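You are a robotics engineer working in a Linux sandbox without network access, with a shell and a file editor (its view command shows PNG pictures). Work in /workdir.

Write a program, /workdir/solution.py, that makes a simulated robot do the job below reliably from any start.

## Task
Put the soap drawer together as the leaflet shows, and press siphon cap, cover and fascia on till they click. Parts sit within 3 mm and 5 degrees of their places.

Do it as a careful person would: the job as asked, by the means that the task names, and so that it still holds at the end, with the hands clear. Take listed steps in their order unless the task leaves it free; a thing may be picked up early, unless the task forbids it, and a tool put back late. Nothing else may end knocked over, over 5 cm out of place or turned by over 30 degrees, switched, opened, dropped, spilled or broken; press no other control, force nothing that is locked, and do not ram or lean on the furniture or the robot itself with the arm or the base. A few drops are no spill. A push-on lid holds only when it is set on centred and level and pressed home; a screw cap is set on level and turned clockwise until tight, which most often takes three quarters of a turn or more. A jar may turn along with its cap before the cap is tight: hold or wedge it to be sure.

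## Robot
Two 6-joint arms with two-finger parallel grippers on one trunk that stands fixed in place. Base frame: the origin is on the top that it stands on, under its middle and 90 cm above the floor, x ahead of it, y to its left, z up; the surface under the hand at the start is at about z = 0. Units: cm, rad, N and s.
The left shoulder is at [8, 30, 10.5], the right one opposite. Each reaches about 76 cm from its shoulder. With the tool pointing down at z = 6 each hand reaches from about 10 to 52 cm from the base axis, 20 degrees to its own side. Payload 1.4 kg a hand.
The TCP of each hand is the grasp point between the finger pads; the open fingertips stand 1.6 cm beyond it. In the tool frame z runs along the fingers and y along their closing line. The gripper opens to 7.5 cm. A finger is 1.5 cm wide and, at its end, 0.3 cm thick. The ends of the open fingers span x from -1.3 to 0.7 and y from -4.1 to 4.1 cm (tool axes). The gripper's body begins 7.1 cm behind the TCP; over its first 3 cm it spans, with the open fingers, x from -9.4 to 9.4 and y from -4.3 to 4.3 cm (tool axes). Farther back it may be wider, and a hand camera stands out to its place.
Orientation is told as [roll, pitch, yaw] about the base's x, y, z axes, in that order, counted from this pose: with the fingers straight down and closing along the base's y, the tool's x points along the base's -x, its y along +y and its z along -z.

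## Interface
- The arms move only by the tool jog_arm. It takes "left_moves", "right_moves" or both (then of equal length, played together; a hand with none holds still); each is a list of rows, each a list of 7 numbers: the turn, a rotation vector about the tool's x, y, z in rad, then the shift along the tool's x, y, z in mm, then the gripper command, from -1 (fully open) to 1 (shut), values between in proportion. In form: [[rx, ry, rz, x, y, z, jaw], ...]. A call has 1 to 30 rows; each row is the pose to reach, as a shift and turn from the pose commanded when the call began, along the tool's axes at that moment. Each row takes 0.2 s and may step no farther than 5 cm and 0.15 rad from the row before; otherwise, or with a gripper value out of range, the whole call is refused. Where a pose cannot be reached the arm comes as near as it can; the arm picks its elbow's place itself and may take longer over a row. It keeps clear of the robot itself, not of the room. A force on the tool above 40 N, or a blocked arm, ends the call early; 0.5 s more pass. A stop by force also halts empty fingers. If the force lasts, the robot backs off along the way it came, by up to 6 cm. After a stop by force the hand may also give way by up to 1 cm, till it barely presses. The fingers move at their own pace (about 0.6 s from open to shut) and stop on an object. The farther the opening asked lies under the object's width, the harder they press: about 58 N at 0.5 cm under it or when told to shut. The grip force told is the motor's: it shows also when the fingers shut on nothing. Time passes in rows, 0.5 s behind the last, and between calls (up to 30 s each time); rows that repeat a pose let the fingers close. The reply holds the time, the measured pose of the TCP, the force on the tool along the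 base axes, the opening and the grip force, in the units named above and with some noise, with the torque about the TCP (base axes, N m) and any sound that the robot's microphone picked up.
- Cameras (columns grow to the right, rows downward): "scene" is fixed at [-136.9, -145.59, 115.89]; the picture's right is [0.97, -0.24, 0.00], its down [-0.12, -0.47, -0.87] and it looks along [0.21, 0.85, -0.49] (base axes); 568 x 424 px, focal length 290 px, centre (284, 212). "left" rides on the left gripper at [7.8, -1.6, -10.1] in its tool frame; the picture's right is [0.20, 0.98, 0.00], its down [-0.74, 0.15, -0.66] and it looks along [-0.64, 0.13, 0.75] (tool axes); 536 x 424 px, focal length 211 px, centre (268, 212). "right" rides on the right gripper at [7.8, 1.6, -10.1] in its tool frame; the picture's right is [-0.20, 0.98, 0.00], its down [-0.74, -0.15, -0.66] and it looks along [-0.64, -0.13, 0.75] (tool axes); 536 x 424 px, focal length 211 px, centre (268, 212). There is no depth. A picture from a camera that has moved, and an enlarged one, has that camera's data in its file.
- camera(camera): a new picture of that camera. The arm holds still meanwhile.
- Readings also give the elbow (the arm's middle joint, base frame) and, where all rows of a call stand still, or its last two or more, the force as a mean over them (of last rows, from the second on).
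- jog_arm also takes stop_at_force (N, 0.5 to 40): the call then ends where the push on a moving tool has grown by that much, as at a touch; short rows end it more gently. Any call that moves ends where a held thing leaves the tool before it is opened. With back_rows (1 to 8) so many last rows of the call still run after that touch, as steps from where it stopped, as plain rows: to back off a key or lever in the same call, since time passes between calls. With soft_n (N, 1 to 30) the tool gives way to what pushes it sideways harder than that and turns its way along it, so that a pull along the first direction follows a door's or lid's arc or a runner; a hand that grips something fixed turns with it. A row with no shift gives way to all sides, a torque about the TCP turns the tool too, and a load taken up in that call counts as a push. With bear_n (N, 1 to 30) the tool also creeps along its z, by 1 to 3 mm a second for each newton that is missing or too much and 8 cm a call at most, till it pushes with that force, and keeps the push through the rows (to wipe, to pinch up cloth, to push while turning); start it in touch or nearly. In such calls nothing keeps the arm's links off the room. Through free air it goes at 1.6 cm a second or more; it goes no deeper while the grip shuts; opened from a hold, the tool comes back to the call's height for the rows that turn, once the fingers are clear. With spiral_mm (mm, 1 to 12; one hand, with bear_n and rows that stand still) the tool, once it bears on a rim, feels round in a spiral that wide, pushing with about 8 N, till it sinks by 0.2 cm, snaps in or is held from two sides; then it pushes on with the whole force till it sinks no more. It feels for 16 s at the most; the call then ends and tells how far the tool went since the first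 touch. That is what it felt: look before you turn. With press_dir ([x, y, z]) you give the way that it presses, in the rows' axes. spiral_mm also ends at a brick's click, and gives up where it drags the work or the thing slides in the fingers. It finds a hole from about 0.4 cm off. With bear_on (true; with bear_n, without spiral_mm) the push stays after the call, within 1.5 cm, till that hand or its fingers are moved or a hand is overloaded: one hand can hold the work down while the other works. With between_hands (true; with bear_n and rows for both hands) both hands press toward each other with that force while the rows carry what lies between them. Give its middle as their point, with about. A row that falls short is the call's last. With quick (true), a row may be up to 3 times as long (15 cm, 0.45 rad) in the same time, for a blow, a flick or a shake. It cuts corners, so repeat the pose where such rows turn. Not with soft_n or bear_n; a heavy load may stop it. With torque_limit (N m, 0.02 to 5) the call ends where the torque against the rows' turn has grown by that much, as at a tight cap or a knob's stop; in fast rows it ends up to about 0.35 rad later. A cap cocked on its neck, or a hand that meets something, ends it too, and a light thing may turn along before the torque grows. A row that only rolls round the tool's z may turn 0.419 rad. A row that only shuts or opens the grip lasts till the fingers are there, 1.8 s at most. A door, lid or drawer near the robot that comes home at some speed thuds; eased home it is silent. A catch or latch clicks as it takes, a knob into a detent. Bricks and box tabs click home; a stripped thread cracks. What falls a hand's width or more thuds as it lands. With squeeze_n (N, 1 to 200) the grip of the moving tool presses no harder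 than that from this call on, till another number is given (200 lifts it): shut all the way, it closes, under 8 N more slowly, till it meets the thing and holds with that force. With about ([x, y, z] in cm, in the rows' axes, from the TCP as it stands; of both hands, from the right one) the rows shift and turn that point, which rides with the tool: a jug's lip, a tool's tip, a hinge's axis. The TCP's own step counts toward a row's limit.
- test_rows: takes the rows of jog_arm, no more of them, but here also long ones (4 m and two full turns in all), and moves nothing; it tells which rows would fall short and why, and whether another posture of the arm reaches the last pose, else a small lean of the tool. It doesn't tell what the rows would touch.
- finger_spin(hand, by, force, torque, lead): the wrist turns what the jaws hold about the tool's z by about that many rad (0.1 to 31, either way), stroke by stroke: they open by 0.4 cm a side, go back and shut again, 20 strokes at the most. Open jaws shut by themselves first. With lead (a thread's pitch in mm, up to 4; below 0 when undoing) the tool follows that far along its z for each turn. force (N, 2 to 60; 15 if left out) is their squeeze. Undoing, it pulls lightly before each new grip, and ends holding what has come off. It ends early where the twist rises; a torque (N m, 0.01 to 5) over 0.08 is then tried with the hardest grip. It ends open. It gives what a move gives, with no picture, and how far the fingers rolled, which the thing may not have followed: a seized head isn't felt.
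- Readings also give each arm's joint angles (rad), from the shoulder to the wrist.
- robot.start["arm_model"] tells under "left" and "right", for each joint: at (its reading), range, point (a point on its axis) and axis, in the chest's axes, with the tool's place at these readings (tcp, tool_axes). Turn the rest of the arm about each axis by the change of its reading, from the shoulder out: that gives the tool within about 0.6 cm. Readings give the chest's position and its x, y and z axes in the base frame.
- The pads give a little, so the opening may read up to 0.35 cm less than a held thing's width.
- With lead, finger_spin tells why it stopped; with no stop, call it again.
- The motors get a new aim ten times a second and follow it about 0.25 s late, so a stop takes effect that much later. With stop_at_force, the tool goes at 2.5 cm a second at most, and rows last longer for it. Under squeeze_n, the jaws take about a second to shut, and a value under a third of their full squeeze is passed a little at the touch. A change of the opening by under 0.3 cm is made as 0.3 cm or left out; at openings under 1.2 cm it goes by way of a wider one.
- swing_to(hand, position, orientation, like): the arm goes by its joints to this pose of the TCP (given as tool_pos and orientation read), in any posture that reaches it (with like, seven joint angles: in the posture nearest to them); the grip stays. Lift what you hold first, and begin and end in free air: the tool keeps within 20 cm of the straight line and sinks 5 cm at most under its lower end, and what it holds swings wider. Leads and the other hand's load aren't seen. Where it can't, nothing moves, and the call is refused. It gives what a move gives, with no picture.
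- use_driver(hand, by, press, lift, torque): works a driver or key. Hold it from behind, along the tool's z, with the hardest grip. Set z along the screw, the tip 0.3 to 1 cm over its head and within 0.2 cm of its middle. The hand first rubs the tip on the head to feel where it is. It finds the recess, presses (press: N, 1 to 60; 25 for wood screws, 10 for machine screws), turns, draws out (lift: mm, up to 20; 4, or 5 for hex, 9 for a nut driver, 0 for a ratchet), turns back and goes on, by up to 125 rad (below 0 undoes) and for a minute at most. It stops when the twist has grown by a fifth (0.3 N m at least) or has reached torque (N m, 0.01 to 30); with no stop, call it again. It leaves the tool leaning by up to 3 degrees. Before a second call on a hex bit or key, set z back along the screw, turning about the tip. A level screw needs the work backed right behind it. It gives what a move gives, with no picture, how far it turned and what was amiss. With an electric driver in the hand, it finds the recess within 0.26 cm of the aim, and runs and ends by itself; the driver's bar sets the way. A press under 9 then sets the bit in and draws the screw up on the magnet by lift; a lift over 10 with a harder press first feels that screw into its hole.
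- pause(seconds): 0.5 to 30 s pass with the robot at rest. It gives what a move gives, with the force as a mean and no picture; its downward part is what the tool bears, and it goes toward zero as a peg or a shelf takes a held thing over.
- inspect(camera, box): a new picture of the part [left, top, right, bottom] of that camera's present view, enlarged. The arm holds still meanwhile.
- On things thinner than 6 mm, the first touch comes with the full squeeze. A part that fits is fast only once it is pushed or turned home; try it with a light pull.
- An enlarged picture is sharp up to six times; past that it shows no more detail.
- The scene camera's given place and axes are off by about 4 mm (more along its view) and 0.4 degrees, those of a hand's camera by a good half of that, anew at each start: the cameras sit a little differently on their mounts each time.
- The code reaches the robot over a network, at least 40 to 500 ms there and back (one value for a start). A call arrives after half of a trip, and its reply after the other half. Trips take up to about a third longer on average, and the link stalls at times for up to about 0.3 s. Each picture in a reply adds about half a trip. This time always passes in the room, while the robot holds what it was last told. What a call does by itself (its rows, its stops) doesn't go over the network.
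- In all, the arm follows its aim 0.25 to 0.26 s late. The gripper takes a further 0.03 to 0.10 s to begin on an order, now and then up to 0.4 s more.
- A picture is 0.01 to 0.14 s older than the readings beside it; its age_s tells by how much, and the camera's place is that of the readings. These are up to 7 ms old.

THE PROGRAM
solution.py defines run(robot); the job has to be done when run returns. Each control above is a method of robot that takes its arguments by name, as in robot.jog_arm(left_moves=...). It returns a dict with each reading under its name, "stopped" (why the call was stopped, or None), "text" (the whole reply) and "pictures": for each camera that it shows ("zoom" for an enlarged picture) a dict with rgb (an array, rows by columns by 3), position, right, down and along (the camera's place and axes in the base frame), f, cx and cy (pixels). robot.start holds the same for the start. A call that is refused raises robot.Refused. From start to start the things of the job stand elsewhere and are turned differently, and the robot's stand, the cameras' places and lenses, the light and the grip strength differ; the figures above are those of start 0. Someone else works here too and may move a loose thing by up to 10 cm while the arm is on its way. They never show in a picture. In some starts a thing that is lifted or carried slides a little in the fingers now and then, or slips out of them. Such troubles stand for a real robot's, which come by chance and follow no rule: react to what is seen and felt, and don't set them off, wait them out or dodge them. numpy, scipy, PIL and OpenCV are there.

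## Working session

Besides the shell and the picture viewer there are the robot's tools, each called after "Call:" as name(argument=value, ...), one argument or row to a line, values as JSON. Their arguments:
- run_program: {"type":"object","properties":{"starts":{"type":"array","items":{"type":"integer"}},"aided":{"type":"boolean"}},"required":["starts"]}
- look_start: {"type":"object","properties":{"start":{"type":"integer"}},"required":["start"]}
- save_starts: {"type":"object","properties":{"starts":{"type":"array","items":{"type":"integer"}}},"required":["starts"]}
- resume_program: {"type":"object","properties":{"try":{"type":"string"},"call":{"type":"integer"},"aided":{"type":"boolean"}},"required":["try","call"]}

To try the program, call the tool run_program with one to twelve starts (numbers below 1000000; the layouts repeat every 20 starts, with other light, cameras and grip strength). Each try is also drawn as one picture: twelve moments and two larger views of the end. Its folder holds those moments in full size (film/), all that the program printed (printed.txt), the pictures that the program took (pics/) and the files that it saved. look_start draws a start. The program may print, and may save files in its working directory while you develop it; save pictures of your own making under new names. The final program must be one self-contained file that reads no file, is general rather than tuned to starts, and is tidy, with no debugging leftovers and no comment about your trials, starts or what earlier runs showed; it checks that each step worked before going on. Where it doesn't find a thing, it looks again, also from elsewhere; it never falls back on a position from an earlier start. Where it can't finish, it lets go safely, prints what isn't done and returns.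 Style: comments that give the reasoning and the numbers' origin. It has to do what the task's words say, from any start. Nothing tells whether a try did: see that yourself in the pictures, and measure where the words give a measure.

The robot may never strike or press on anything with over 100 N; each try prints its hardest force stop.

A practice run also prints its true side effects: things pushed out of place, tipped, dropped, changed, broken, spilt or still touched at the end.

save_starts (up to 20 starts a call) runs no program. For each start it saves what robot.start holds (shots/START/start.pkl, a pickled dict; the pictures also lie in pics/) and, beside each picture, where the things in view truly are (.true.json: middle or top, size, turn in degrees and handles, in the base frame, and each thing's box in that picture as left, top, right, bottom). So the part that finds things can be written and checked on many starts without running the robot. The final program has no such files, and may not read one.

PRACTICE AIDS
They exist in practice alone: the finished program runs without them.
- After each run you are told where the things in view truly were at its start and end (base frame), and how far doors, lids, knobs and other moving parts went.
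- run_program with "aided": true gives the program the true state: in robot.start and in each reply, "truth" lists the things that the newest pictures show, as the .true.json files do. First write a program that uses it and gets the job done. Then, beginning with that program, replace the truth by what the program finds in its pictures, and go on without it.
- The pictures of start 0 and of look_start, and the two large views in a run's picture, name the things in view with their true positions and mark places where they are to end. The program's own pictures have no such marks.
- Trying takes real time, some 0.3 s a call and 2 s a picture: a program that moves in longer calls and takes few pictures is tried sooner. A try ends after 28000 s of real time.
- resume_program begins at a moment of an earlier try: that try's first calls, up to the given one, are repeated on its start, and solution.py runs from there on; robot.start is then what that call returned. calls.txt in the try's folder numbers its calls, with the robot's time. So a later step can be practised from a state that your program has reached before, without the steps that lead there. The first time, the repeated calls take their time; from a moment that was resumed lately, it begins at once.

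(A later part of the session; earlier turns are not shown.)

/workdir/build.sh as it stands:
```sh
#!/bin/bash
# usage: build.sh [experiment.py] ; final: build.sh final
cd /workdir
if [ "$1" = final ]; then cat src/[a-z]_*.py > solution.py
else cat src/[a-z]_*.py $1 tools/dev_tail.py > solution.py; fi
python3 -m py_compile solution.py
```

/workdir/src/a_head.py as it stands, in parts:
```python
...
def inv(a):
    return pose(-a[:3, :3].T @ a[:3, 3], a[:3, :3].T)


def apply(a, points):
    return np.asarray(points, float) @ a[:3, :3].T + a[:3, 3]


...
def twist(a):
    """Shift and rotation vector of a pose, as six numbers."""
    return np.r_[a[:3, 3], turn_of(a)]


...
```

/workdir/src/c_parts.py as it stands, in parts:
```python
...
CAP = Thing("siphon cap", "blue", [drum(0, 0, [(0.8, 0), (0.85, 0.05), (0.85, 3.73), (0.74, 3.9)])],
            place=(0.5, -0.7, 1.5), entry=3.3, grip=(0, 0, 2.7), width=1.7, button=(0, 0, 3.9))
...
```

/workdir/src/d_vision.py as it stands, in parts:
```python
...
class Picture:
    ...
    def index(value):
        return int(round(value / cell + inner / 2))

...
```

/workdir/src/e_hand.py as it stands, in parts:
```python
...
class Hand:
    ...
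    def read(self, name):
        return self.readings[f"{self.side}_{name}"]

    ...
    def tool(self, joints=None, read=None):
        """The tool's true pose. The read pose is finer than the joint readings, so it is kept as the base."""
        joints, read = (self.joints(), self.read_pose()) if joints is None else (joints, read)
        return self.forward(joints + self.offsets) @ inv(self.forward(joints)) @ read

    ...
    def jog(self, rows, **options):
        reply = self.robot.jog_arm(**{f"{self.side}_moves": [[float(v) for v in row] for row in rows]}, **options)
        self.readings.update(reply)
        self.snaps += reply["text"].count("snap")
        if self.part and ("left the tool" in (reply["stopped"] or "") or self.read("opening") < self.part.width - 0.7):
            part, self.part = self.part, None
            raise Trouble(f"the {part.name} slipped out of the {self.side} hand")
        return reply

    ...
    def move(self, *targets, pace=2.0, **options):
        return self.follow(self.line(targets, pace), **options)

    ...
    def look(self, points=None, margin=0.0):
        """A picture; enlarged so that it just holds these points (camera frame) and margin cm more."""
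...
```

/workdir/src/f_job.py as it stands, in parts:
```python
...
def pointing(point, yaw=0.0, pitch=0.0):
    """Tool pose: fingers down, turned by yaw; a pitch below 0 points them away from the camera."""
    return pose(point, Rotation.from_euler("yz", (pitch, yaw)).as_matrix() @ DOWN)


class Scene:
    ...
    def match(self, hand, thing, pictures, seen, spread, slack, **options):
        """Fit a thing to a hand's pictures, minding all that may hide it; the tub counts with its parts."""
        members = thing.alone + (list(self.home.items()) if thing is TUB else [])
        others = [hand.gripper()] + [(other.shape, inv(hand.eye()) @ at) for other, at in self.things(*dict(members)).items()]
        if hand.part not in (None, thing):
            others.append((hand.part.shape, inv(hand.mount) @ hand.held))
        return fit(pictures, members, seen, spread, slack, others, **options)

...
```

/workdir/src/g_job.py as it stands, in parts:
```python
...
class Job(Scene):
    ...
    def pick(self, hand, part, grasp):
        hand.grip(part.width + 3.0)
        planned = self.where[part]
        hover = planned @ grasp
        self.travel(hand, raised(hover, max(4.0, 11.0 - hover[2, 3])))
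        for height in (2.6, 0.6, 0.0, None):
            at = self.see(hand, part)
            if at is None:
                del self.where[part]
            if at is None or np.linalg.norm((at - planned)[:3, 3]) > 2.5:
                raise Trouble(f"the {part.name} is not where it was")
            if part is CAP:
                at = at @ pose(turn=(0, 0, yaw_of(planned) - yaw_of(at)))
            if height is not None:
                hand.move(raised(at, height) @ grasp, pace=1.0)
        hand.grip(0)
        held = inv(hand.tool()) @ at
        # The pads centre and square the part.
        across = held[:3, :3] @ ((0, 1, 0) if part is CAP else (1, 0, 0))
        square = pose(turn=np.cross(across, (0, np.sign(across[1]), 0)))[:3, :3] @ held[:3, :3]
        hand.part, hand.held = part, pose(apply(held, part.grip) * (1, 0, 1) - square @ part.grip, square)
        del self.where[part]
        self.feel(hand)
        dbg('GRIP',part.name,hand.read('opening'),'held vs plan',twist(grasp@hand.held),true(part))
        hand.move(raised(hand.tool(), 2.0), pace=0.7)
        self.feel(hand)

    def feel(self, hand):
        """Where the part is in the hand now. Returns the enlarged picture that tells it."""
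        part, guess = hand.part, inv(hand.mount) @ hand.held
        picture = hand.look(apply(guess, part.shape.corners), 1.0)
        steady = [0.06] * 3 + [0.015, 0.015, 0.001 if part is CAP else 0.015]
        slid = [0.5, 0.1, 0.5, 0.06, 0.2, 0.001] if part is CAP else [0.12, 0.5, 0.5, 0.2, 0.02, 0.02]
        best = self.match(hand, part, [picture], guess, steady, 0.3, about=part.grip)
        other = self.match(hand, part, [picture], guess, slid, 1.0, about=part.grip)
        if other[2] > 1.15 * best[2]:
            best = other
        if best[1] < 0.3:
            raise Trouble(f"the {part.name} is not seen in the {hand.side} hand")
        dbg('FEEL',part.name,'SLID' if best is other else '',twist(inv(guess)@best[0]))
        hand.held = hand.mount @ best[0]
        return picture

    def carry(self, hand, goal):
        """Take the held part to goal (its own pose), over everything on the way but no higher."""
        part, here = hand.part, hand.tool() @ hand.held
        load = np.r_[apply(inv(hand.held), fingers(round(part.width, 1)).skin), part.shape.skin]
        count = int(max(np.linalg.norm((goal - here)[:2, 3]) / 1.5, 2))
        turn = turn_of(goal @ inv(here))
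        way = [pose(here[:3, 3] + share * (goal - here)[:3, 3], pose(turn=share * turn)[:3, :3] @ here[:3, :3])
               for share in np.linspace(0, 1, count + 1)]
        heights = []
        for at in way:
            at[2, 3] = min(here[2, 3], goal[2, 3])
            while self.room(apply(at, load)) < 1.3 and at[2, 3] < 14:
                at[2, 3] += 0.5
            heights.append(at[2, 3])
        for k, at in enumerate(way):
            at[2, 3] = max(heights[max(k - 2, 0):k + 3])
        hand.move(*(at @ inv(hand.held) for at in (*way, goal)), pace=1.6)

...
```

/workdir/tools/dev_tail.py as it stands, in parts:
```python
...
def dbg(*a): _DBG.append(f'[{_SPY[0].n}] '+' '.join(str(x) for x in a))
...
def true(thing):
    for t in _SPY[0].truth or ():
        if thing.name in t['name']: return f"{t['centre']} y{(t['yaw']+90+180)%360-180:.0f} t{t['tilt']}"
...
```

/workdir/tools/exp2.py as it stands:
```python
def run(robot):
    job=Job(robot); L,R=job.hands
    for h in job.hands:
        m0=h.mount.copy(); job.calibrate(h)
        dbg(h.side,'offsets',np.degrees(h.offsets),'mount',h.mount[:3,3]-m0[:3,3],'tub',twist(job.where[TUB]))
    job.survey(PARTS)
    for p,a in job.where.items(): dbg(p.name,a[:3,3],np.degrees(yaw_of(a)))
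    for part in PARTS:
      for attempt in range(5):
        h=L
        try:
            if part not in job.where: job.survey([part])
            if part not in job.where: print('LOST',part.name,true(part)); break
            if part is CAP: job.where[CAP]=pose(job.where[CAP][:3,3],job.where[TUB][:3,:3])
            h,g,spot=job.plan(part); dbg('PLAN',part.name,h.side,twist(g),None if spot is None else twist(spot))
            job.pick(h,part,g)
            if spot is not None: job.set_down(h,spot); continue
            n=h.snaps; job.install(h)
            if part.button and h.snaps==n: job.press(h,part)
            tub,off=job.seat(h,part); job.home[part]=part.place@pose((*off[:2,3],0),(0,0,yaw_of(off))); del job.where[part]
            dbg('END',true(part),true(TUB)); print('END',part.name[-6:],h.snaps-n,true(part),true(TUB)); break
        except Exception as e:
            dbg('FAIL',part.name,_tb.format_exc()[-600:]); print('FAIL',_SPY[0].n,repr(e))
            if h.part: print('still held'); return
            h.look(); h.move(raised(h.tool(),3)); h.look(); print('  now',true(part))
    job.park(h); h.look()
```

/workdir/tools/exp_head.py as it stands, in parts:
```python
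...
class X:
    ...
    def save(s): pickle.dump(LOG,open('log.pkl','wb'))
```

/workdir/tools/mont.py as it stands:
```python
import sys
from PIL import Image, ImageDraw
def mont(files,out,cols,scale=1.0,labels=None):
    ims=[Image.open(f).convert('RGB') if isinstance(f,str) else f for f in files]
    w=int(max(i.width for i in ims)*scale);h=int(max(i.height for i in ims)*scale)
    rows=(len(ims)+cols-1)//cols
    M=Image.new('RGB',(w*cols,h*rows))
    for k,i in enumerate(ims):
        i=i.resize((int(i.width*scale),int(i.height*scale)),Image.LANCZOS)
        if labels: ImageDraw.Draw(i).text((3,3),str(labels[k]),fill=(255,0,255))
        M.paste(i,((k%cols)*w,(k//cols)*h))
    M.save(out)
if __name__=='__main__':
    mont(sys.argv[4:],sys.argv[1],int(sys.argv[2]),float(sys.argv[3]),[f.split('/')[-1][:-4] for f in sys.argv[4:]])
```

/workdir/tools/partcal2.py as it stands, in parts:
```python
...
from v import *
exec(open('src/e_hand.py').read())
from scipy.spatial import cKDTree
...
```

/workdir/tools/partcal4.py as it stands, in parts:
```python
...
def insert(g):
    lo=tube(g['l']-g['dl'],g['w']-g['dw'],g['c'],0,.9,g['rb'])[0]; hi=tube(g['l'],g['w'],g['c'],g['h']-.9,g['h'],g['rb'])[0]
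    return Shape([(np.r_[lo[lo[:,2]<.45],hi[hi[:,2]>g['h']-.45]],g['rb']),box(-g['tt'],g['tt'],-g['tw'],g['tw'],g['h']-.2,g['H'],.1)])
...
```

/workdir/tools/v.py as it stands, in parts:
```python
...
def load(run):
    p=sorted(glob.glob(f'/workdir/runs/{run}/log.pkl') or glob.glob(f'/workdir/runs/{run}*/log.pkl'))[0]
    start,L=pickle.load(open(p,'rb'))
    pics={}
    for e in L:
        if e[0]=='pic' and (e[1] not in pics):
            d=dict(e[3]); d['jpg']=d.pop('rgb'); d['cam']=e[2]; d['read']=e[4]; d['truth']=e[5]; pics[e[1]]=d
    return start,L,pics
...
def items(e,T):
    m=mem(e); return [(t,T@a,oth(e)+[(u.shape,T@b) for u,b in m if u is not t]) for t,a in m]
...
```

```bash
cd /workdir && python3 - <<'E'
import sys; sys.path.insert(0,'tools')
from v import *
start,L,pics=load('013_start3')
last=None
for i,d in pics.items():
    t=[t for t in d['truth'] or () if t['name']=='garment steamer']
    if t and t[0]['yaw']!=last: last=t[0]['yaw']; print(i,d['cam'],t[0])
for e in L:
    if e[0]=='call' and e[1]<40: print(e[1],list(e[3])[0],e[4]['right_tool_pos'],e[4]['right_orientation'],e[4]['right_contact_force'])
print([ (t['name'],t['centre'],t['size']) for t in start['truth']])
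E
grep -E "^\[" runs/013_start1/dbg.txt | cut -c1-190 | tail -32;  python3 tools/v.py 013_start1 3 1.0 67 68 71
```

```text
1 left {'name': 'garment steamer', 'centre': [47.2, -40.4, 11.8], 'size': [17.8, 16.7, 23.6], 'yaw': -90.0, 'tilt': 0, 'foot_top_z': [0.0, 23.6]}
4 left {'name': 'garment steamer', 'centre': [46.9, -40.7, 11.8], 'size': [17.8, 16.7, 23.6], 'yaw': -74.0, 'tilt': 0, 'foot_top_z': [0.0, 23.6]}
2 right_moves [26.13, -30.0, 15.34] [0.004, 0.002, -0.002] [1.3, 0.7, 0.6]
3 left_moves [26.14, -30.0, 15.33] [0.004, 0.002, -0.002] [0.5, 1.0, 0.8]
7 left_moves [26.14, -30.01, 15.33] [0.004, 0.002, -0.002] [1.2, 1.1, 0.2]
9 left_moves [26.13, -30.01, 15.33] [0.004, 0.002, -0.002] [-0.1, 0.1, 0.8]
11 left_moves [26.13, -30.01, 15.33] [0.004, 0.002, -0.002] [0.8, -0.4, 0.7]
13 left_moves [26.13, -30.01, 15.33] [0.004, 0.002, -0.002] [0.9, 0.3, 0.5]
16 left_moves [26.12, -30.03, 15.33] [0.004, 0.002, -0.002] [1.1, 0.6, 0.4]
17 right_moves [22.93, 8.35, 16.03] [0.024, -0.205, 0.993] [-1.2, -2.2, -1.5]
20 right_moves [22.92, 9.46, 17.04] [0.03, -0.252, 1.0] [-0.9, -2.6, -2.0]
22 right_moves [22.14, 12.04, 14.9] [0.131, -0.18, 0.513] [1.0, 1.2, 1.1]
24 right_moves [24.15, 5.6, 14.36] [-0.058, -0.119, 1.538] [-1.5, -1.6, -1.8]
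26 right_moves [18.92, -0.71, 16.51] [-0.011, -0.073, 1.054] [-1.2, -1.5, -0.1]
28 right_moves [26.24, -30.62, 15.94] [-0.022, -0.057, 0.023] [-0.7, 0.3, -1.3]
29 left_moves [26.25, -30.62, 15.94] [-0.022, -0.057, 0.023] [-1.0, 0.6, 0.0]
36 left_moves [26.26, -30.62, 15.95] [-0.022, -0.057, 0.023] [-0.3, 0.9, 0.2]
37 right_moves [23.09, -16.41, 16.63] [0.019, -0.061, 0.215] [0.5, -0.3, -0.6]
[52] GRIP siphon cap 1.6 held vs plan [ 0.01 -0.02  0.12 -0.02 -0.01 -0.  ] [38.4, 33.5, 2.9] y-2 t1
[54]     fit siphon cap [54] f=983 slack 0.3 share 0.89 n 94 moved mm [-0.04  0.08  0.01] deg [-0.13 -0.09 -0.  ]
[54]     fit siphon cap [54] f=983 slack 1.0 share 0.89 n 94 moved mm [-0.12  0.06  0.1 ] deg [-0.13 -0.2  -0.  ]
[54] FEEL siphon cap  [-0.  0.  0. -0. -0. -0.]
[56]     fit siphon cap [56] f=983 slack 0.3 share 0.83 n 89 moved mm [ 0.02  0.04 -0.04] deg [ 0.23  0.01 -0.  ]
[56]     fit siphon cap [56] f=983 slack 1.0 share 0.84 n 88 moved mm [ 1.34  0.37 -1.41] deg [-0.16  1.56  0.  ]
[56] FEEL siphon cap  [ 0.    0.01 -0.    0.    0.   -0.  ]
[57]     fit tub [56, 57] f=211 slack 0.7 share 0.99 n 409 moved mm [-2.89 -2.12 -0.84] deg [ 0.27  0.15 -0.53]
[57] OFF siphon cap mm [ 3.03  1.8  68.06] deg [-0.42 -0.45  0.49] F [-1.6, 1.2, -1.6] true [32.3, 16.2, 11.2] y-2 t1 [31.4, 16.7, 4.1] y-2 t0
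[59]     fit siphon cap [59] f=983 slack 0.3 share 0.89 n 92 moved mm [ 0.02  0.02 -0.03] deg [0.08 0.09 0.  ]
[59]     fit siphon cap [59] f=983 slack 1.0 share 0.89 n 92 moved mm [ 0.18  0.06 -0.19] deg [ 0.05  0.28 -0.  ]
[59] FEEL siphon cap  [-0.    0.01 -0.    0.    0.    0.  ]
[60]     fit tub [59, 60] f=211 slack 0.7 share 0.91 n 349 moved mm [-0.06 -0.16 -0.76] deg [ 0.32  0.01 -0.  ]
[60] OFF siphon cap mm [-0.07  0.89 48.57] deg [0.21 0.19 0.15] F [0.8, 0.2, 0.1] true [31.9, 16.1, 9.2] y-3 t1 [31.4, 16.7, 4.1] y-2 t0
[62]     fit siphon cap [62] f=983 slack 0.3 share 0.79 n 87 moved mm [ 0.09  0.03 -0.07] deg [ 0.04 -0.   -0.  ]
[62]     fit siphon cap [62] f=983 slack 1.0 share 0.70 n 80 moved mm [ 2.53  0.41 -2.55] deg [-0.63  3.02  0.  ]
[62] FEEL siphon cap  [ 0.01  0.   -0.01  0.   -0.   -0.  ]
[63]     fit tub [62, 63] f=211 slack 0.7 share 0.96 n 349 moved mm [ 0.05 -0.25 -0.82] deg [ 0.34 -0.04 -0.11]
[63] OFF siphon cap mm [-0.03 -0.29 43.07] deg [0.18 0.12 0.13] F [0.7, -0.4, 1.3] true [31.9, 16.0, 8.7] y-3 t1 [31.4, 16.7, 4.1] y-2 t0
[65]     fit siphon cap [65] f=983 slack 0.3 share 0.62 n 77 moved mm [ 0.12  0.04 -0.12] deg [-0.18  0.09  0.  ]
[65]     fit siphon cap [65] f=983 slack 1.0 share 0.76 n 84 moved mm [ 3.18  0.56 -3.23] deg [-0.67  4.01 -0.  ]
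[65] FEEL siphon cap  [ 0.01 -0.   -0.01 -0.    0.    0.  ]
[66]     fit tub [65, 66] f=211 slack 0.7 share 0.97 n 347 moved mm [ 0.24 -0.26 -0.54] deg [0.27 0.04 0.11]
[66] OFF siphon cap mm [-0.32 -0.15 35.96] deg [0.07 0.24 0.13] F [-0.1, -0.2, 0.6] true [31.9, 16.0, 8.0] y-3 t1 [31.4, 16.7, 4.1] y-2 t0
[68]     fit siphon cap [68] f=983 slack 0.3 share 0.40 n 62 moved mm [ 0.16 -0.13 -0.12] deg [-0.14  0.02 -0.  ]
[68]     fit siphon cap [68] f=983 slack 1.0 share 0.65 n 76 moved mm [ 3.42  0.64 -3.46] deg [-0.68  4.41  0.  ]
[68] FEEL siphon cap SLID [ 0.19  0.04 -0.34 -0.01  0.08  0.  ]
[69]     fit tub [68, 69] f=211 slack 0.7 share 0.83 n 322 moved mm [ 0.   -0.1  -0.65] deg [0.31 0.07 0.02]
[69] OFF siphon cap mm [ 1.53  0.23 24.38] deg [-0.65  4.62  0.12] F [-0.1, 0.4, -0.1] true [31.9, 16.0, 7.2] y-3 t1 [31.4, 16.7, 4.1] y-2 t0
[71]     fit siphon cap [71] f=1001 slack 0.3 share 0.28 n 55 moved mm [ 0.02  0.03 -0.03] deg [-0.01 -0.    0.  ]
[71]     fit siphon cap [71] f=1001 slack 1.0 share 0.30 n 56 moved mm [ 0.27  0.08 -0.25] deg [-0.09  0.34 -0.  ]
[71] FAIL siphon cap Traceback (most recent call last):
[68, 71]Traceback (most recent call last):
  File "<stdin>", line 10, in <module>
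KeyError: 'size'
```

View /workdir/view/a.png

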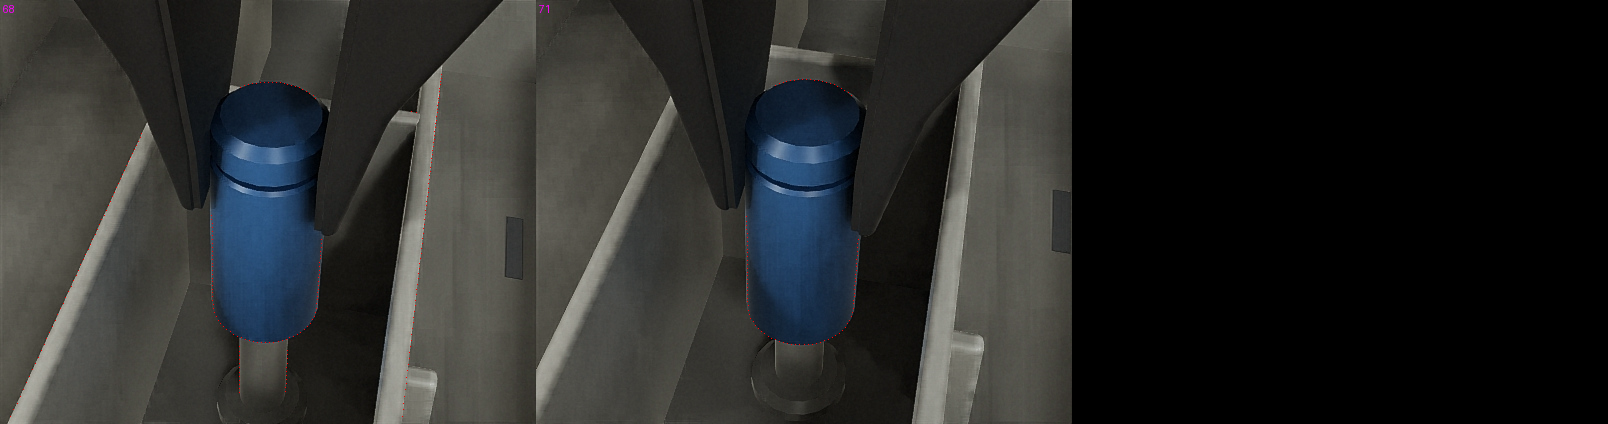

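```bash
cd /workdir && python3 - <<'E'
import json,glob
from PIL import Image
for s in range(20):
    T={}
    for f in glob.glob(f'shots/{s}/pics/*.true.json'):
        j=json.load(open(f))
        for t in (j if isinstance(j,list) else j.get('things',[])): T[t['name']]=t
    import pickle
    st=pickle.load(open(f'shots/{s}/start.pkl','rb'))
    print(s,st['right_tool_pos'],st['left_tool_pos'],*[(n[:7],T[n]['centre'][:2]) for n in ('soap drawer tub','garment steamer','leaflet') if n in T])
a=Image.open('shots/3/pics/000_right.png').rotate(180); b=Image.open(sorted(glob.glob('runs/013_start3/film/*'))[0]); print(b.size, sorted(glob.glob('runs/013_start3/film/*')))
b=b.resize((int(b.width*424/b.height),424))
c=Image.new('RGB',(a.width+b.width,424)); c.paste(a,(0,0)); c.paste(b,(a.width,0)); c.save('view/a.png')
E
```

```text
0 [39.83, -29.65, 12.0] [39.72, 29.62, 11.97] ('soap dr', [34.3, 11.0]) ('garment', [52.2, -45.4]) ('leaflet', [59.0, -12.8])
1 [38.86, -22.02, 11.91] [39.81, 29.66, 11.23] ('soap dr', [31.4, 16.7]) ('garment', [52.2, -40.4]) ('leaflet', [59.0, -7.8])
2 [38.87, -22.04, 11.99] [39.23, 29.63, 11.52] ('soap dr', [34.3, 16.0]) ('garment', [52.2, -40.4]) ('leaflet', [59.0, -7.8])
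3 [39.02, -21.97, 11.97] [26.62, 46.79, 11.22] ('soap dr', [28.5, 16.9]) ('garment', [47.2, -40.4]) ('leaflet', [54.0, -7.8])
4 [38.58, -22.1, 12.24] [39.57, 29.71, 11.95] ('soap dr', [34.3, 16.0]) ('garment', [52.2, -40.4]) ('leaflet', [59.0, -7.8])
5 [38.89, -22.0, 11.74] [39.79, 29.7, 11.05] ('soap dr', [33.4, 17.1]) ('garment', [52.2, -40.4]) ('leaflet', [59.0, -7.8])
6 [38.89, -22.04, 11.65] [39.77, 29.67, 10.75] ('soap dr', [33.1, 16.5]) ('garment', [52.2, -40.4]) ('leaflet', [59.0, -7.8])
7 [38.91, -22.0, 11.9] [39.58, 29.64, 11.2] ('soap dr', [34.3, 16.0]) ('garment', [52.2, -40.4]) ('leaflet', [59.0, -7.8])
8 [38.95, -22.04, 11.89] [39.85, 29.63, 11.2] ('soap dr', [33.3, 16.9]) ('garment', [52.2, -40.4]) ('leaflet', [59.0, -7.8])
9 [38.82, -22.02, 12.02] [39.74, 29.62, 11.3] ('soap dr', [32.5, 17.0]) ('garment', [52.2, -40.4]) ('leaflet', [59.0, -7.8])
10 [38.91, -22.03, 11.83] [39.78, 29.61, 11.12] ('soap dr', [34.3, 16.0]) ('garment', [52.2, -40.4]) ('leaflet', [59.0, -7.8])
11 [38.94, -21.95, 11.94] [39.9, 29.59, 11.29] ('soap dr', [34.3, 16.0]) ('garment', [52.2, -40.4]) ('leaflet', [59.0, -7.8])
12 [38.88, -22.04, 11.9] [39.84, 29.6, 11.19] ('soap dr', [34.3, 16.0]) ('garment', [52.2, -40.4]) ('leaflet', [59.0, -7.8])
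13 [40.03, -29.68, 12.07] [39.8, 29.62, 11.45] ('soap dr', [28.6, 12.1]) ('garment', [47.2, -45.4]) ('leaflet', [54.0, -12.8])
14 [38.88, -21.99, 11.92] [39.78, 29.62, 11.19] ('soap dr', [30.9, 16.3]) ('garment', [52.2, -40.4]) ('leaflet', [58.6, -8.3])
15 [38.93, -22.05, 11.87] [39.78, 29.6, 11.16] ('soap dr', [34.3, 16.0]) ('garment', [52.2, -40.4]) ('leaflet', [59.0, -7.8])
16 [39.92, -29.63, 11.75] [39.74, 29.58, 10.47] ('soap dr', [33.0, 11.8]) ('garment', [52.2, -45.4]) ('leaflet', [59.0, -12.8])
17 [38.96, -22.01, 11.63] [39.8, 29.61, 10.7] ('soap dr', [32.0, 16.2]) ('garment', [52.2, -40.4]) ('leaflet', [59.0, -7.8])
18 [38.86, -22.06, 11.8] [39.79, 29.64, 11.11] ('soap dr', [34.3, 16.0]) ('garment', [52.2, -40.4]) ('leaflet', [59.0, -7.8])
19 [38.86, -22.06, 11.9] [39.84, 29.64, 11.23] ('soap dr', [33.1, 16.8]) ('garment', [52.2, -40.4]) ('leaflet', [59.0, -7.8])
(640, 400) ['runs/013_start3/film/00_0s.png', 'runs/013_start3/film/01_8s.png', 'runs/013_start3/film/02_22s.png', 'runs/013_start3/film/03_29s.png', 'runs/013_start3/film/04_40s.png', 'runs/013_start3/film/05_47s.png', 'runs/013_start3/film/06_60s.png', 'runs/013_start3/film/07_66s.png', 'runs/013_start3/film/08_82s.png', 'runs/013_start3/film/09_87s.png', 'runs/013_start3/film/10_99s.png', 'runs/013_start3/film/11_99s.png']
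```

View /workdir/view/a.png

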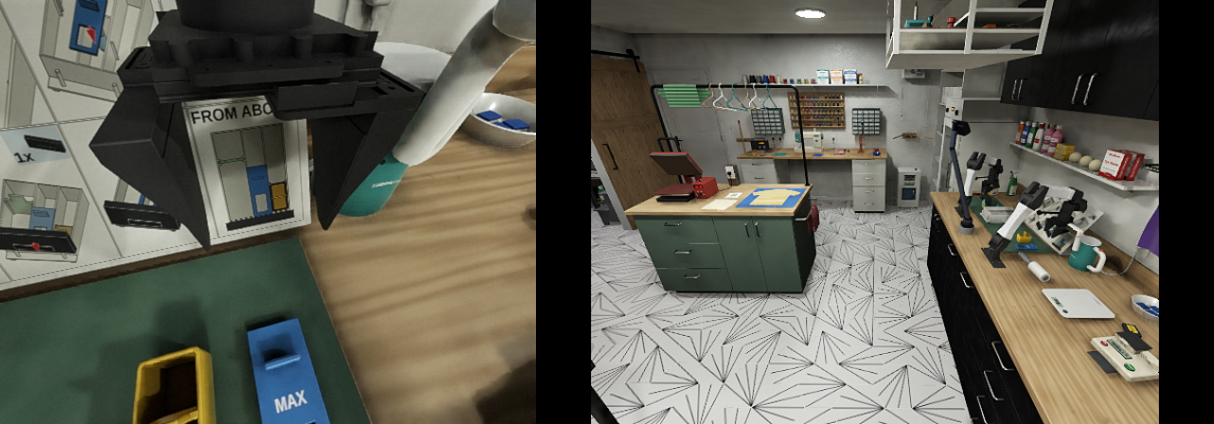

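```bash
cd /workdir && python3 - <<'E'
s=open('src/g_job.py').read()
a=s.index('    def feel('); b=s.index('    def carry(')
s=s[:a]+'''    def feel(self, hand):
        """Where the part is in the hand now. Returns the enlarged picture that tells it."""
        part, guess = hand.part, inv(hand.mount) @ hand.taken
        picture = hand.look(apply(guess, part.shape.corners), 1.0)
        steady = [0.06] * 3 + [0.015, 0.015, 0.001 if part is CAP else 0.015]
        slid = [0.15, 0.1, 0.5, 0.06, 0.1, 0.001] if part is CAP else [0.12, 0.5, 0.5, 0.2, 0.02, 0.02]
        best = self.match(hand, part, [picture], guess, steady, 0.3, about=part.grip)
        other = self.match(hand, part, [picture], guess, slid, 1.0, about=part.grip)
        if other[2] > 1.4 * best[2] and other[1] > 0.4:
            best, hand.taken = other, hand.mount @ other[0]
        dbg('FEEL',part.name,'SLID' if best is other else '',twist(inv(guess)@best[0]))
        hand.held = hand.mount @ best[0]
        return picture

'''+s[b:]
s=s.replace('''        del self.where[part]
        self.feel(hand)
''','''        hand.taken = hand.held
        del self.where[part]
        self.feel(hand)
''')
open('src/g_job.py','w').write(s)
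s=open('src/e_hand.py').read()
s=s.replace('''self.read("opening") < self.part.width - 0.7''','''self.read("opening") < 0.4 * self.part.width''')
open('src/e_hand.py','w').write(s)
s=open('tools/exp2.py').read()
s=s.replace('''    for h in job.hands:
        m0''','''    for h in job.hands:
        p=h.tool()[:3,3]; h.move(pointing((min(p[0],26),p[1],15)))
    for h in job.hands:
        m0''')
open('tools/exp2.py','w').write(s)
E
./build.sh tools/exp2.py
```

```text
(no output)
```

Call:
run_program(
  starts=[2,3,4],
  aided=true,
)

```text
start 2: the program ran to its end; ended at 346 s after 354 calls; force stops 0; side effects: none; picture: runs/014_start2/film.png
truly, at the start (base frame, cm): soap drawer tub middle [34.3, 16.0, 4.1], turned -90.0 degrees; liquid gate middle [30.5, 36.0, 4.3], turned -90.0 degrees; bleach insert middle [36.5, -15.0, 4.2], turned -90.0 degrees; siphon cap middle [40.5, 33.0, 2.9], turned -90.0 degrees; softener cover middle [34.5, -22.5, 2.2], turned -90.0 degrees; drawer fascia middle [36.5, 47.5, 4.6], turned -90.0 degrees; green project board middle [34.5, 16.0, 1.1], turned -90.0 degrees; steamer switch middle [55.0, -30.7, 5.6], turned to -0.0 degrees (shut 0.0, open 50.0); garment steamer middle [52.2, -40.4, 11.8], turned -90.0 degrees; steamer lid middle [55.0, -36.7, 15.5], turned to -0.0 degrees (shut 0.0, open 95.0); iron heat dial middle [62.5, 33.5, 7.9], turned to 0.0 degrees (shut 0.0, open 270.0); leaflet middle [59.0, -7.8, 13.7], turned -90.0 degrees; iron middle [62.5, 35.0, 7.6], turned -90.0 degrees; lint roller middle [27.0, -40.0, 2.6], turned -85.0 degrees; steam button middle [55.0, -45.2, 15.2], slid to -0.0 (shut 0.0, open 0.3); garment steamer cord middle [68.1, -43.5, 3.8]
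truly, at the end (base frame, cm): soap drawer tub middle [34.1, 16.1, 4.1], turned -90.0 degrees; liquid gate middle [39.3, 20.4, 5.6], turned -90.0 degrees; bleach insert middle [29.3, 11.1, 5.5], turned -90.0 degrees; softener cover middle [31.3, 15.4, 8.0], turned -90.0 degrees; drawer fascia middle [24.1, 16.1, 5.9], turned -90.0 degrees; lint roller middle [27.0, -40.0, 2.6], turned -85.0 degrees; green project board middle [34.5, 16.0, 1.1], turned -90.0 degrees; garment steamer middle [52.2, -40.4, 11.8], turned -90.0 degrees; steamer lid middle [55.0, -36.7, 15.5], turned to -0.0 degrees (shut 0.0, open 95.0); steamer switch middle [55.0, -30.7, 5.6], turned to -0.0 degrees (shut 0.0, open 50.0); clothes brush middle [31.0, 66.0, 1.8], turned -176.0 degrees; leaflet middle [59.0, -7.8, 13.7], turned -90.0 degrees; iron middle [62.5, 35.0, 7.6], turned -90.0 degrees; kitchen scale middle [33.0, -66.0, 0.9], turned -90.0 degrees; starch trigger middle [45.4, 65.4, 18.1], turned to -0.0 degrees (shut 0.0, open 20.0); starch spray bottle middle [48.9, 66.0, 11.6], turned -170.0 degrees
truly, parts that move: steamer switch turns from 0 (shut) to 50 (open) degrees: -0 at the start, -0 to -0 on the way, -0 at the end; steamer lid turns from 0 (shut) to 95 (open) degrees: -0 at the start, -0 to -0 on the way, -0 at the end; iron heat dial turns from 0 (shut) to 270 (open) degrees: 0 at the start, 0 to 0 on the way, 0 at the end; steam button slides from 0 (shut) to 3 (open) mm: -0 at the start, -0 to -0 on the way, -0 at the end; starch trigger turns from 0 (shut) to 20 (open) degrees: -0 at the start, -0 to -0 on the way, -0 at the end
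END on cap 1 [34.6, 15.4, 4.6] y0 t0 [34.1, 16.1, 4.1] y0 t0
END  cover 1 [31.3, 15.4, 8.0] y0 t0 [34.1, 16.1, 4.1] y0 t0
END d gate 0 [39.3, 20.4, 5.6] y0 t0 [34.1, 16.1, 4.1] y0 t0
END insert 0 [29.3, 11.1, 5.5] y0 t0 [34.1, 16.1, 4.1] y0 t0
END fascia 1 [24.1, 16.1, 5.9] y0 t0 [34.1, 16.1, 4.1] y0 t0

start 3: the program ran to its end; ended at 441 s after 340 calls; force stops 2, the hardest at 42 N; side effects: none; picture: runs/014_start3/film.png
truly, at the start (base frame, cm): soap drawer tub middle [28.5, 16.9, 4.1], turned -90.0 degrees; liquid gate middle [24.6, 36.9, 4.3], turned -90.0 degrees; bleach insert middle [30.8, -14.1, 4.2], turned -90.0 degrees; siphon cap middle [34.7, 34.0, 2.9], turned -90.0 degrees; softener cover middle [28.8, -21.6, 2.2], turned -90.0 degrees; drawer fascia middle [30.6, 48.4, 4.6], turned -90.0 degrees; steamer switch middle [50.0, -30.7, 5.6], turned to -0.0 degrees (shut 0.0, open 50.0); steamer lid middle [50.0, -36.7, 15.5], turned to -0.0 degrees (shut 0.0, open 95.0); garment steamer middle [47.2, -40.4, 11.8], turned -90.0 degrees; leaflet middle [54.0, -7.8, 13.7], turned -90.0 degrees; clothes brush middle [26.0, 66.0, 1.8], turned -176.0 degrees; starch trigger middle [40.4, 65.4, 18.1], turned to -0.0 degrees (shut 0.0, open 20.0); starch spray bottle middle [43.9, 66.0, 11.6], turned -170.0 degrees; lint roller middle [22.0, -40.0, 2.6], turned -85.0 degrees; green project board middle [28.7, 16.9, 1.1], turned -90.0 degrees; garment steamer cord middle [63.1, -43.5, 3.8]
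truly, at the end (base frame, cm): soap drawer tub middle [28.6, 16.9, 4.1], turned -90.0 degrees; liquid gate middle [24.3, 36.9, 4.3], turned -90.0 degrees; bleach insert middle [23.6, 11.8, 5.5], turned -90.0 degrees; softener cover middle [25.8, 16.2, 8.0], turned -90.0 degrees; drawer fascia middle [13.5, 17.1, 2.2], turned -94.0 degrees; lint roller middle [22.0, -40.0, 2.6], turned -85.0 degrees; green project board middle [28.7, 16.9, 1.1], turned -90.0 degrees; garment steamer middle [47.2, -40.4, 11.8], turned -90.0 degrees; steamer lid middle [50.0, -36.7, 15.5], turned to -0.0 degrees (shut 0.0, open 95.0); steamer switch middle [50.0, -30.7, 5.6], turned to -0.0 degrees (shut 0.0, open 50.0); iron middle [57.5, 35.0, 7.6], turned -90.0 degrees; leaflet middle [54.0, -7.8, 13.7], turned -90.0 degrees; starch trigger middle [40.3, 65.7, 18.1], turned to -0.0 degrees (shut 0.0, open 20.0); clothes brush middle [26.0, 66.0, 1.8], turned -176.0 degrees; kitchen scale middle [28.0, -66.0, 0.9], turned -90.0 degrees; starch spray bottle middle [43.9, 66.1, 11.6], turned -172.0 degrees
truly, parts that move: steamer switch turns from 0 (shut) to 50 (open) degrees: -0 at the start, -0 to -0 on the way, -0 at the end; steamer lid turns from 0 (shut) to 95 (open) degrees: -0 at the start, -0 to -0 on the way, -0 at the end; starch trigger turns from 0 (shut) to 20 (open) degrees: -0 at the start, -0 to -0 on the way, -0 at the end; iron heat dial turns from 0 (shut) to 270 (open) degrees: 0 at the start, 0 to 0 on the way, 0 at the end; steam button slides from 0 (shut) to 3 (open) mm: -0 at the start, -0 to -0 on the way, -0 at the end
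END on cap 1 [29.0, 16.2, 4.6] y-1 t0 [28.5, 16.9, 4.1] y0 t0
END  cover 1 [25.7, 16.2, 8.0] y0 t0 [28.5, 16.9, 4.1] y0 t0
FAIL 168 Trouble('the liquid gate is not where it was')
  now [24.6, 36.9, 4.3] y0 t0
FAIL 184 Trouble('the liquid gate is not where it was')
  now [24.6, 36.9, 4.3] y0 t0
FAIL 200 Trouble('the liquid gate is not where it was')
  now [24.6, 36.9, 4.3] y0 t0
FAIL 216 Trouble('the liquid gate is not where it was')
  now [24.6, 36.9, 4.3] y0 t0
FAIL 232 Trouble('the liquid gate is not where it was')
  now [24.6, 36.9, 4.3] y0 t0
END insert 0 [23.6, 11.8, 5.5] y0 t0 [28.5, 16.9, 4.1] y0 t0
END fascia 0 [13.5, 17.1, 2.2] y-4 t109 [28.6, 16.9, 4.1] y0 t0

start 4: the program ran to its end; ended at 347 s after 314 calls; force stops 0; side effects: none; picture: runs/014_start4/film.png
truly, at the start (base frame, cm): soap drawer tub middle [34.3, 16.0, 4.1], turned -90.0 degrees; liquid gate middle [30.5, 36.0, 4.3], turned -90.0 degrees; bleach insert middle [36.5, -15.0, 4.2], turned -90.0 degrees; siphon cap middle [40.5, 33.0, 2.9], turned -90.0 degrees; softener cover middle [34.5, -22.5, 2.2], turned -90.0 degrees; drawer fascia middle [36.5, 47.5, 4.6], turned -90.0 degrees; green project board middle [34.5, 16.0, 1.1], turned -90.0 degrees; steamer switch middle [55.0, -30.7, 5.6], turned to -0.0 degrees (shut 0.0, open 50.0); garment steamer middle [52.2, -40.4, 11.8], turned -90.0 degrees; steamer lid middle [55.0, -36.7, 15.5], turned to -0.0 degrees (shut 0.0, open 95.0); iron heat dial middle [62.5, 33.5, 7.9], turned to 0.0 degrees (shut 0.0, open 270.0); leaflet middle [59.0, -7.8, 13.7], turned -90.0 degrees; iron middle [62.5, 35.0, 7.6], turned -90.0 degrees; lint roller middle [27.0, -40.0, 2.6], turned -85.0 degrees; steam button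 middle [55.0, -45.2, 15.2], slid to -0.0 (shut 0.0, open 0.3); starch spray bottle middle [48.9, 66.0, 11.6], turned -170.0 degrees
truly, at the end (base frame, cm): soap drawer tub middle [32.9, 10.0, 4.1], turned -93.0 degrees; liquid gate middle [38.4, 14.1, 5.6], turned -93.0 degrees; bleach insert middle [27.7, 5.2, 5.5], turned -93.0 degrees; softener cover middle [30.1, 9.5, 8.0], turned -93.0 degrees; drawer fascia middle [22.9, 10.6, 5.9], turned -93.0 degrees; lint roller middle [27.0, -40.0, 2.6], turned -85.0 degrees; green project board middle [34.5, 16.0, 1.1], turned -90.0 degrees; garment steamer middle [52.2, -40.4, 11.8], turned -90.0 degrees; steamer lid middle [55.0, -36.7, 15.5], turned to -0.0 degrees (shut 0.0, open 95.0); steamer switch middle [55.0, -30.7, 5.6], turned to -0.0 degrees (shut 0.0, open 50.0); clothes brush middle [31.0, 66.0, 1.8], turned -176.0 degrees; leaflet middle [59.0, -7.8, 13.7], turned -90.0 degrees; kitchen scale middle [33.0, -66.0, 0.9], turned -90.0 degrees; iron middle [62.5, 35.0, 7.6], turned -90.0 degrees; starch trigger middle [45.4, 65.4, 18.1], turned to -0.0 degrees (shut 0.0, open 20.0); starch spray bottle middle [48.9, 66.0, 11.6], turned -170.0 degrees
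truly, parts that move: steamer switch turns from 0 (shut) to 50 (open) degrees: -0 at the start, -0 to -0 on the way, -0 at the end; steamer lid turns from 0 (shut) to 95 (open) degrees: -0 at the start, -0 to -0 on the way, -0 at the end; iron heat dial turns from 0 (shut) to 270 (open) degrees: 0 at the start, 0 to 0 on the way, 0 at the end; steam button slides from 0 (shut) to 3 (open) mm: -0 at the start, -0 to -0 on the way, -0 at the end; starch trigger turns from 0 (shut) to 20 (open) degrees: -0 at the start, -0 to -0 on the way, -0 at the end
END on cap 1 [33.3, 9.2, 4.6] y2 t0 [32.9, 10.0, 4.1] y-3 t0
END  cover 1 [30.1, 9.5, 8.0] y-3 t0 [32.9, 10.0, 4.1] y-3 t0
END d gate 0 [38.4, 14.1, 5.6] y-3 t0 [32.9, 10.0, 4.1] y-3 t0
END insert 0 [27.7, 5.2, 5.5] y-3 t0 [32.9, 10.0, 4.1] y-3 t0
END fascia 1 [22.9, 10.6, 5.9] y-3 t0 [32.9, 10.0, 4.1] y-3 t0
```

```bash
cd /workdir && grep -E "^\[" runs/014_start3/dbg.txt | awk -F'[][]' '$2>=158 && $2<=168' | cut -c1-170; awk '/PLAN drawer/,/END/' runs/014_start3/dbg.txt | grep -E "^\[" | grep -v -E "fit (drawer|tub)|FEEL drawer fascia  " | cut -c1-200;  python3 tools/v.py 014_start3 3 1.0 161-168
```

```text
[158]     fit softener cover [158] f=566 slack 0.6 share 0.88 n 394 moved mm [ 0.21 -0.45 -0.62] deg [-0.33 -0.16 -0.02]
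[158] SEAT softener cover 0.8764006584291686 mm [ 0.24 -0.52 -0.62] deg [-0.33 -0.16 -0.02] true [25.7, 16.2, 8.0] y0 t0 [28.5, 16.9, 4.1] y0 t0
[159]     fit tub [159] f=292 slack 0.7 share 0.81 n 239 moved mm [ 0.16 -0.    0.61] deg [ 0.07  0.31 -0.01]
[160]     fit softener cover [160] f=568 slack 0.6 share 0.87 n 394 moved mm [ 0.15 -0.45 -0.54] deg [-0.32 -0.26  0.02]
[160] SEAT softener cover 0.8691797052168272 mm [ 0.21 -0.53 -0.54] deg [-0.32 -0.26  0.02] true [25.7, 16.2, 8.0] y0 t0 [28.5, 16.9, 4.1] y0 t0
[160] END [25.7, 16.2, 8.0] y0 t0 [28.5, 16.9, 4.1] y0 t0
[160] PLAN liquid gate left [-0.    0.05  6.9   2.22  2.22  0.  ] None
[163]     fit liquid gate [163] f=752 slack 0.7 share 0.70 n 159 moved mm [-2.19  3.52  0.62] deg [ 0.19  0.68 -0.53]
[165]     fit liquid gate [165] f=710 slack 0.7 share 0.64 n 155 moved mm [0.03 0.06 0.48] deg [0.29 0.68 0.24]
[165]     fit liquid gate [165] f=710 slack 2.0 share 0.64 n 154 moved mm [0.03 0.05 0.47] deg [0.28 0.68 0.24]
[167]     fit liquid gate [167] f=635 slack 0.7 share 0.37 n 138 moved mm [ 0.34 -1.32  0.77] deg [ 0.4   0.47 -0.25]
[167]     fit liquid gate [167] f=635 slack 2.0 share 0.42 n 139 moved mm [ 0.35 -1.33  0.76] deg [ 0.4   0.47 -0.25]
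[168]     fit liquid gate [168] f=211 slack 1.0 share 0.33 n 41 moved mm [-1.22 -0.1   0.01] deg [ 0.02 -0.16  2.21]
[168] FAIL liquid gate Traceback (most recent call last):
[282] PLAN drawer fascia left [ 0.    0.28  6.65  2.06 -2.06  0.31] None
[294] GRIP drawer fascia 2.13 held vs plan [-0.09 -0.06  0.22  0.    0.01  0.01] [30.4, 48.4, 4.6] y1 t3
[300] OFF drawer fascia mm [-3.37 -4.39 68.73] deg [ 1.73 -0.91 -0.61] F [-1.2, -2.1, -1.3] true [18.1, 16.5, 13.0] y-1 t1 [28.5, 16.9, 4.1] y0 t0
[303] OFF drawer fascia mm [ 0.12  0.48 64.89] deg [ 0.74  1.37 -0.01] F [0.0, -0.2, -0.5] true [18.6, 17.1, 12.6] y0 t1 [28.5, 16.9, 4.1] y0 t0
[306] OFF drawer fascia mm [-0.18  0.36 59.57] deg [-0.09  0.39  0.3 ] F [-0.2, -0.5, -1.3] true [18.5, 17.1, 12.0] y0 t2 [28.5, 16.9, 4.1] y0 t0
[309] OFF drawer fascia mm [-0.23  0.65 55.06] deg [-0.12  0.4   0.48] F [0.1, 0.6, -0.1] true [18.5, 17.1, 11.6] y1 t2 [28.5, 16.9, 4.1] y0 t0
[312] OFF drawer fascia mm [-0.79 -0.5  45.84] deg [-0.37 -0.31  0.4 ] F [-0.3, 0.8, 1.8] true [18.5, 17.0, 10.7] y1 t2 [28.5, 16.9, 4.1] y0 t0
[315] OFF drawer fascia mm [-0.79 -3.94 35.93] deg [-1.39 -0.15  0.05] F [0.1, 0.0, 1.3] true [18.5, 16.7, 9.7] y0 t3 [28.5, 16.9, 4.1] y0 t0
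[316]   ! jog_arm {'stop_at_force': 10} stopped in row 5 (left hand): the force on the tool changed by as much as was asked; the commanded pose now lies on the row's line, as far along as the tool got
[318] OFF drawer fascia mm [-0.83 -4.05 36.23] deg [-1.44  0.05  0.36] F [-0.3, 0.9, 1.1] true [18.4, 16.7, 9.7] y0 t3 [28.5, 16.9, 4.1] y0 t0
[319]   ! jog_arm {'stop_at_force': 10} stopped in row 4 (left hand): the force on the tool changed by as much as was asked; the commanded pose now lies on the row's line, as far along as the tool got
[321] OFF drawer fascia mm [-1.8  -3.48 35.08] deg [-0.93 -0.35  0.28] F [-0.9, -0.3, 0.8] true [18.3, 16.7, 9.7] y0 t2 [28.5, 16.9, 4.1] y0 t0
[326] SEAT drawer fascia 0.0006986508123704577 mm [-0.47 -0.12 -0.07] deg [-0.22 -1.05 -1.67] true [13.6, 17.1, 2.3] y-4 t109 [28.5, 16.9, 4.1] y0 t0
[329] SEAT drawer fascia 0.0007789503650997131 mm [-0.15 -0.23  0.09] deg [-0.37 -0.27 -1.33] true [13.6, 17.1, 2.3] y-4 t109 [28.5, 16.9, 4.1] y0 t0
[331] PRESS 20 False [-2.7, 2.4, 10.6] [-1.86  0.54  5.8  -0.02  0.02 -0.  ]
[332]   ! jog_arm {'stop_at_force': 30} stops so far: 1, the hardest at 42 N | stopped in row 8 (left hand): the force on the tool passed its limit at 42 N (the readings are from after the stop); the 
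[332] PRESS 30 False [-0.3, 0.7, 1.4] [-1.63  1.56  5.77 -0.07  0.04 -0.02]
[333]   ! jog_arm {'stop_at_force': 38} stops so far: 2, the hardest at 42 N | stopped in row 10 (left hand): the force on the tool passed its limit at 42 N (the readings are from after the stop); the
[333] PRESS 38 False [0.4, 0.0, 2.0] [-1.47  1.37  5.74 -0.05  0.06 -0.02]
[334]   ! jog_arm {} stops so far: 2, the hardest at 42 N
[336] SEAT drawer fascia 8.673617379884035e-17 mm [ 0.22 -0.01  0.06] deg [-0.01  0.38  0.06] true [13.5, 17.1, 2.2] y-4 t109 [28.6, 16.9, 4.1] y0 t0
[338] SEAT drawer fascia 7.485331798839923e-16 mm [ 0.21 -0.    0.06] deg [-0.    0.35  0.1 ] true [13.5, 17.1, 2.2] y-4 t109 [28.6, 16.9, 4.1] y0 t0
[338] END [13.5, 17.1, 2.2] y-4 t109 [28.6, 16.9, 4.1] y0 t0
[163, 165, 167, 168]
```

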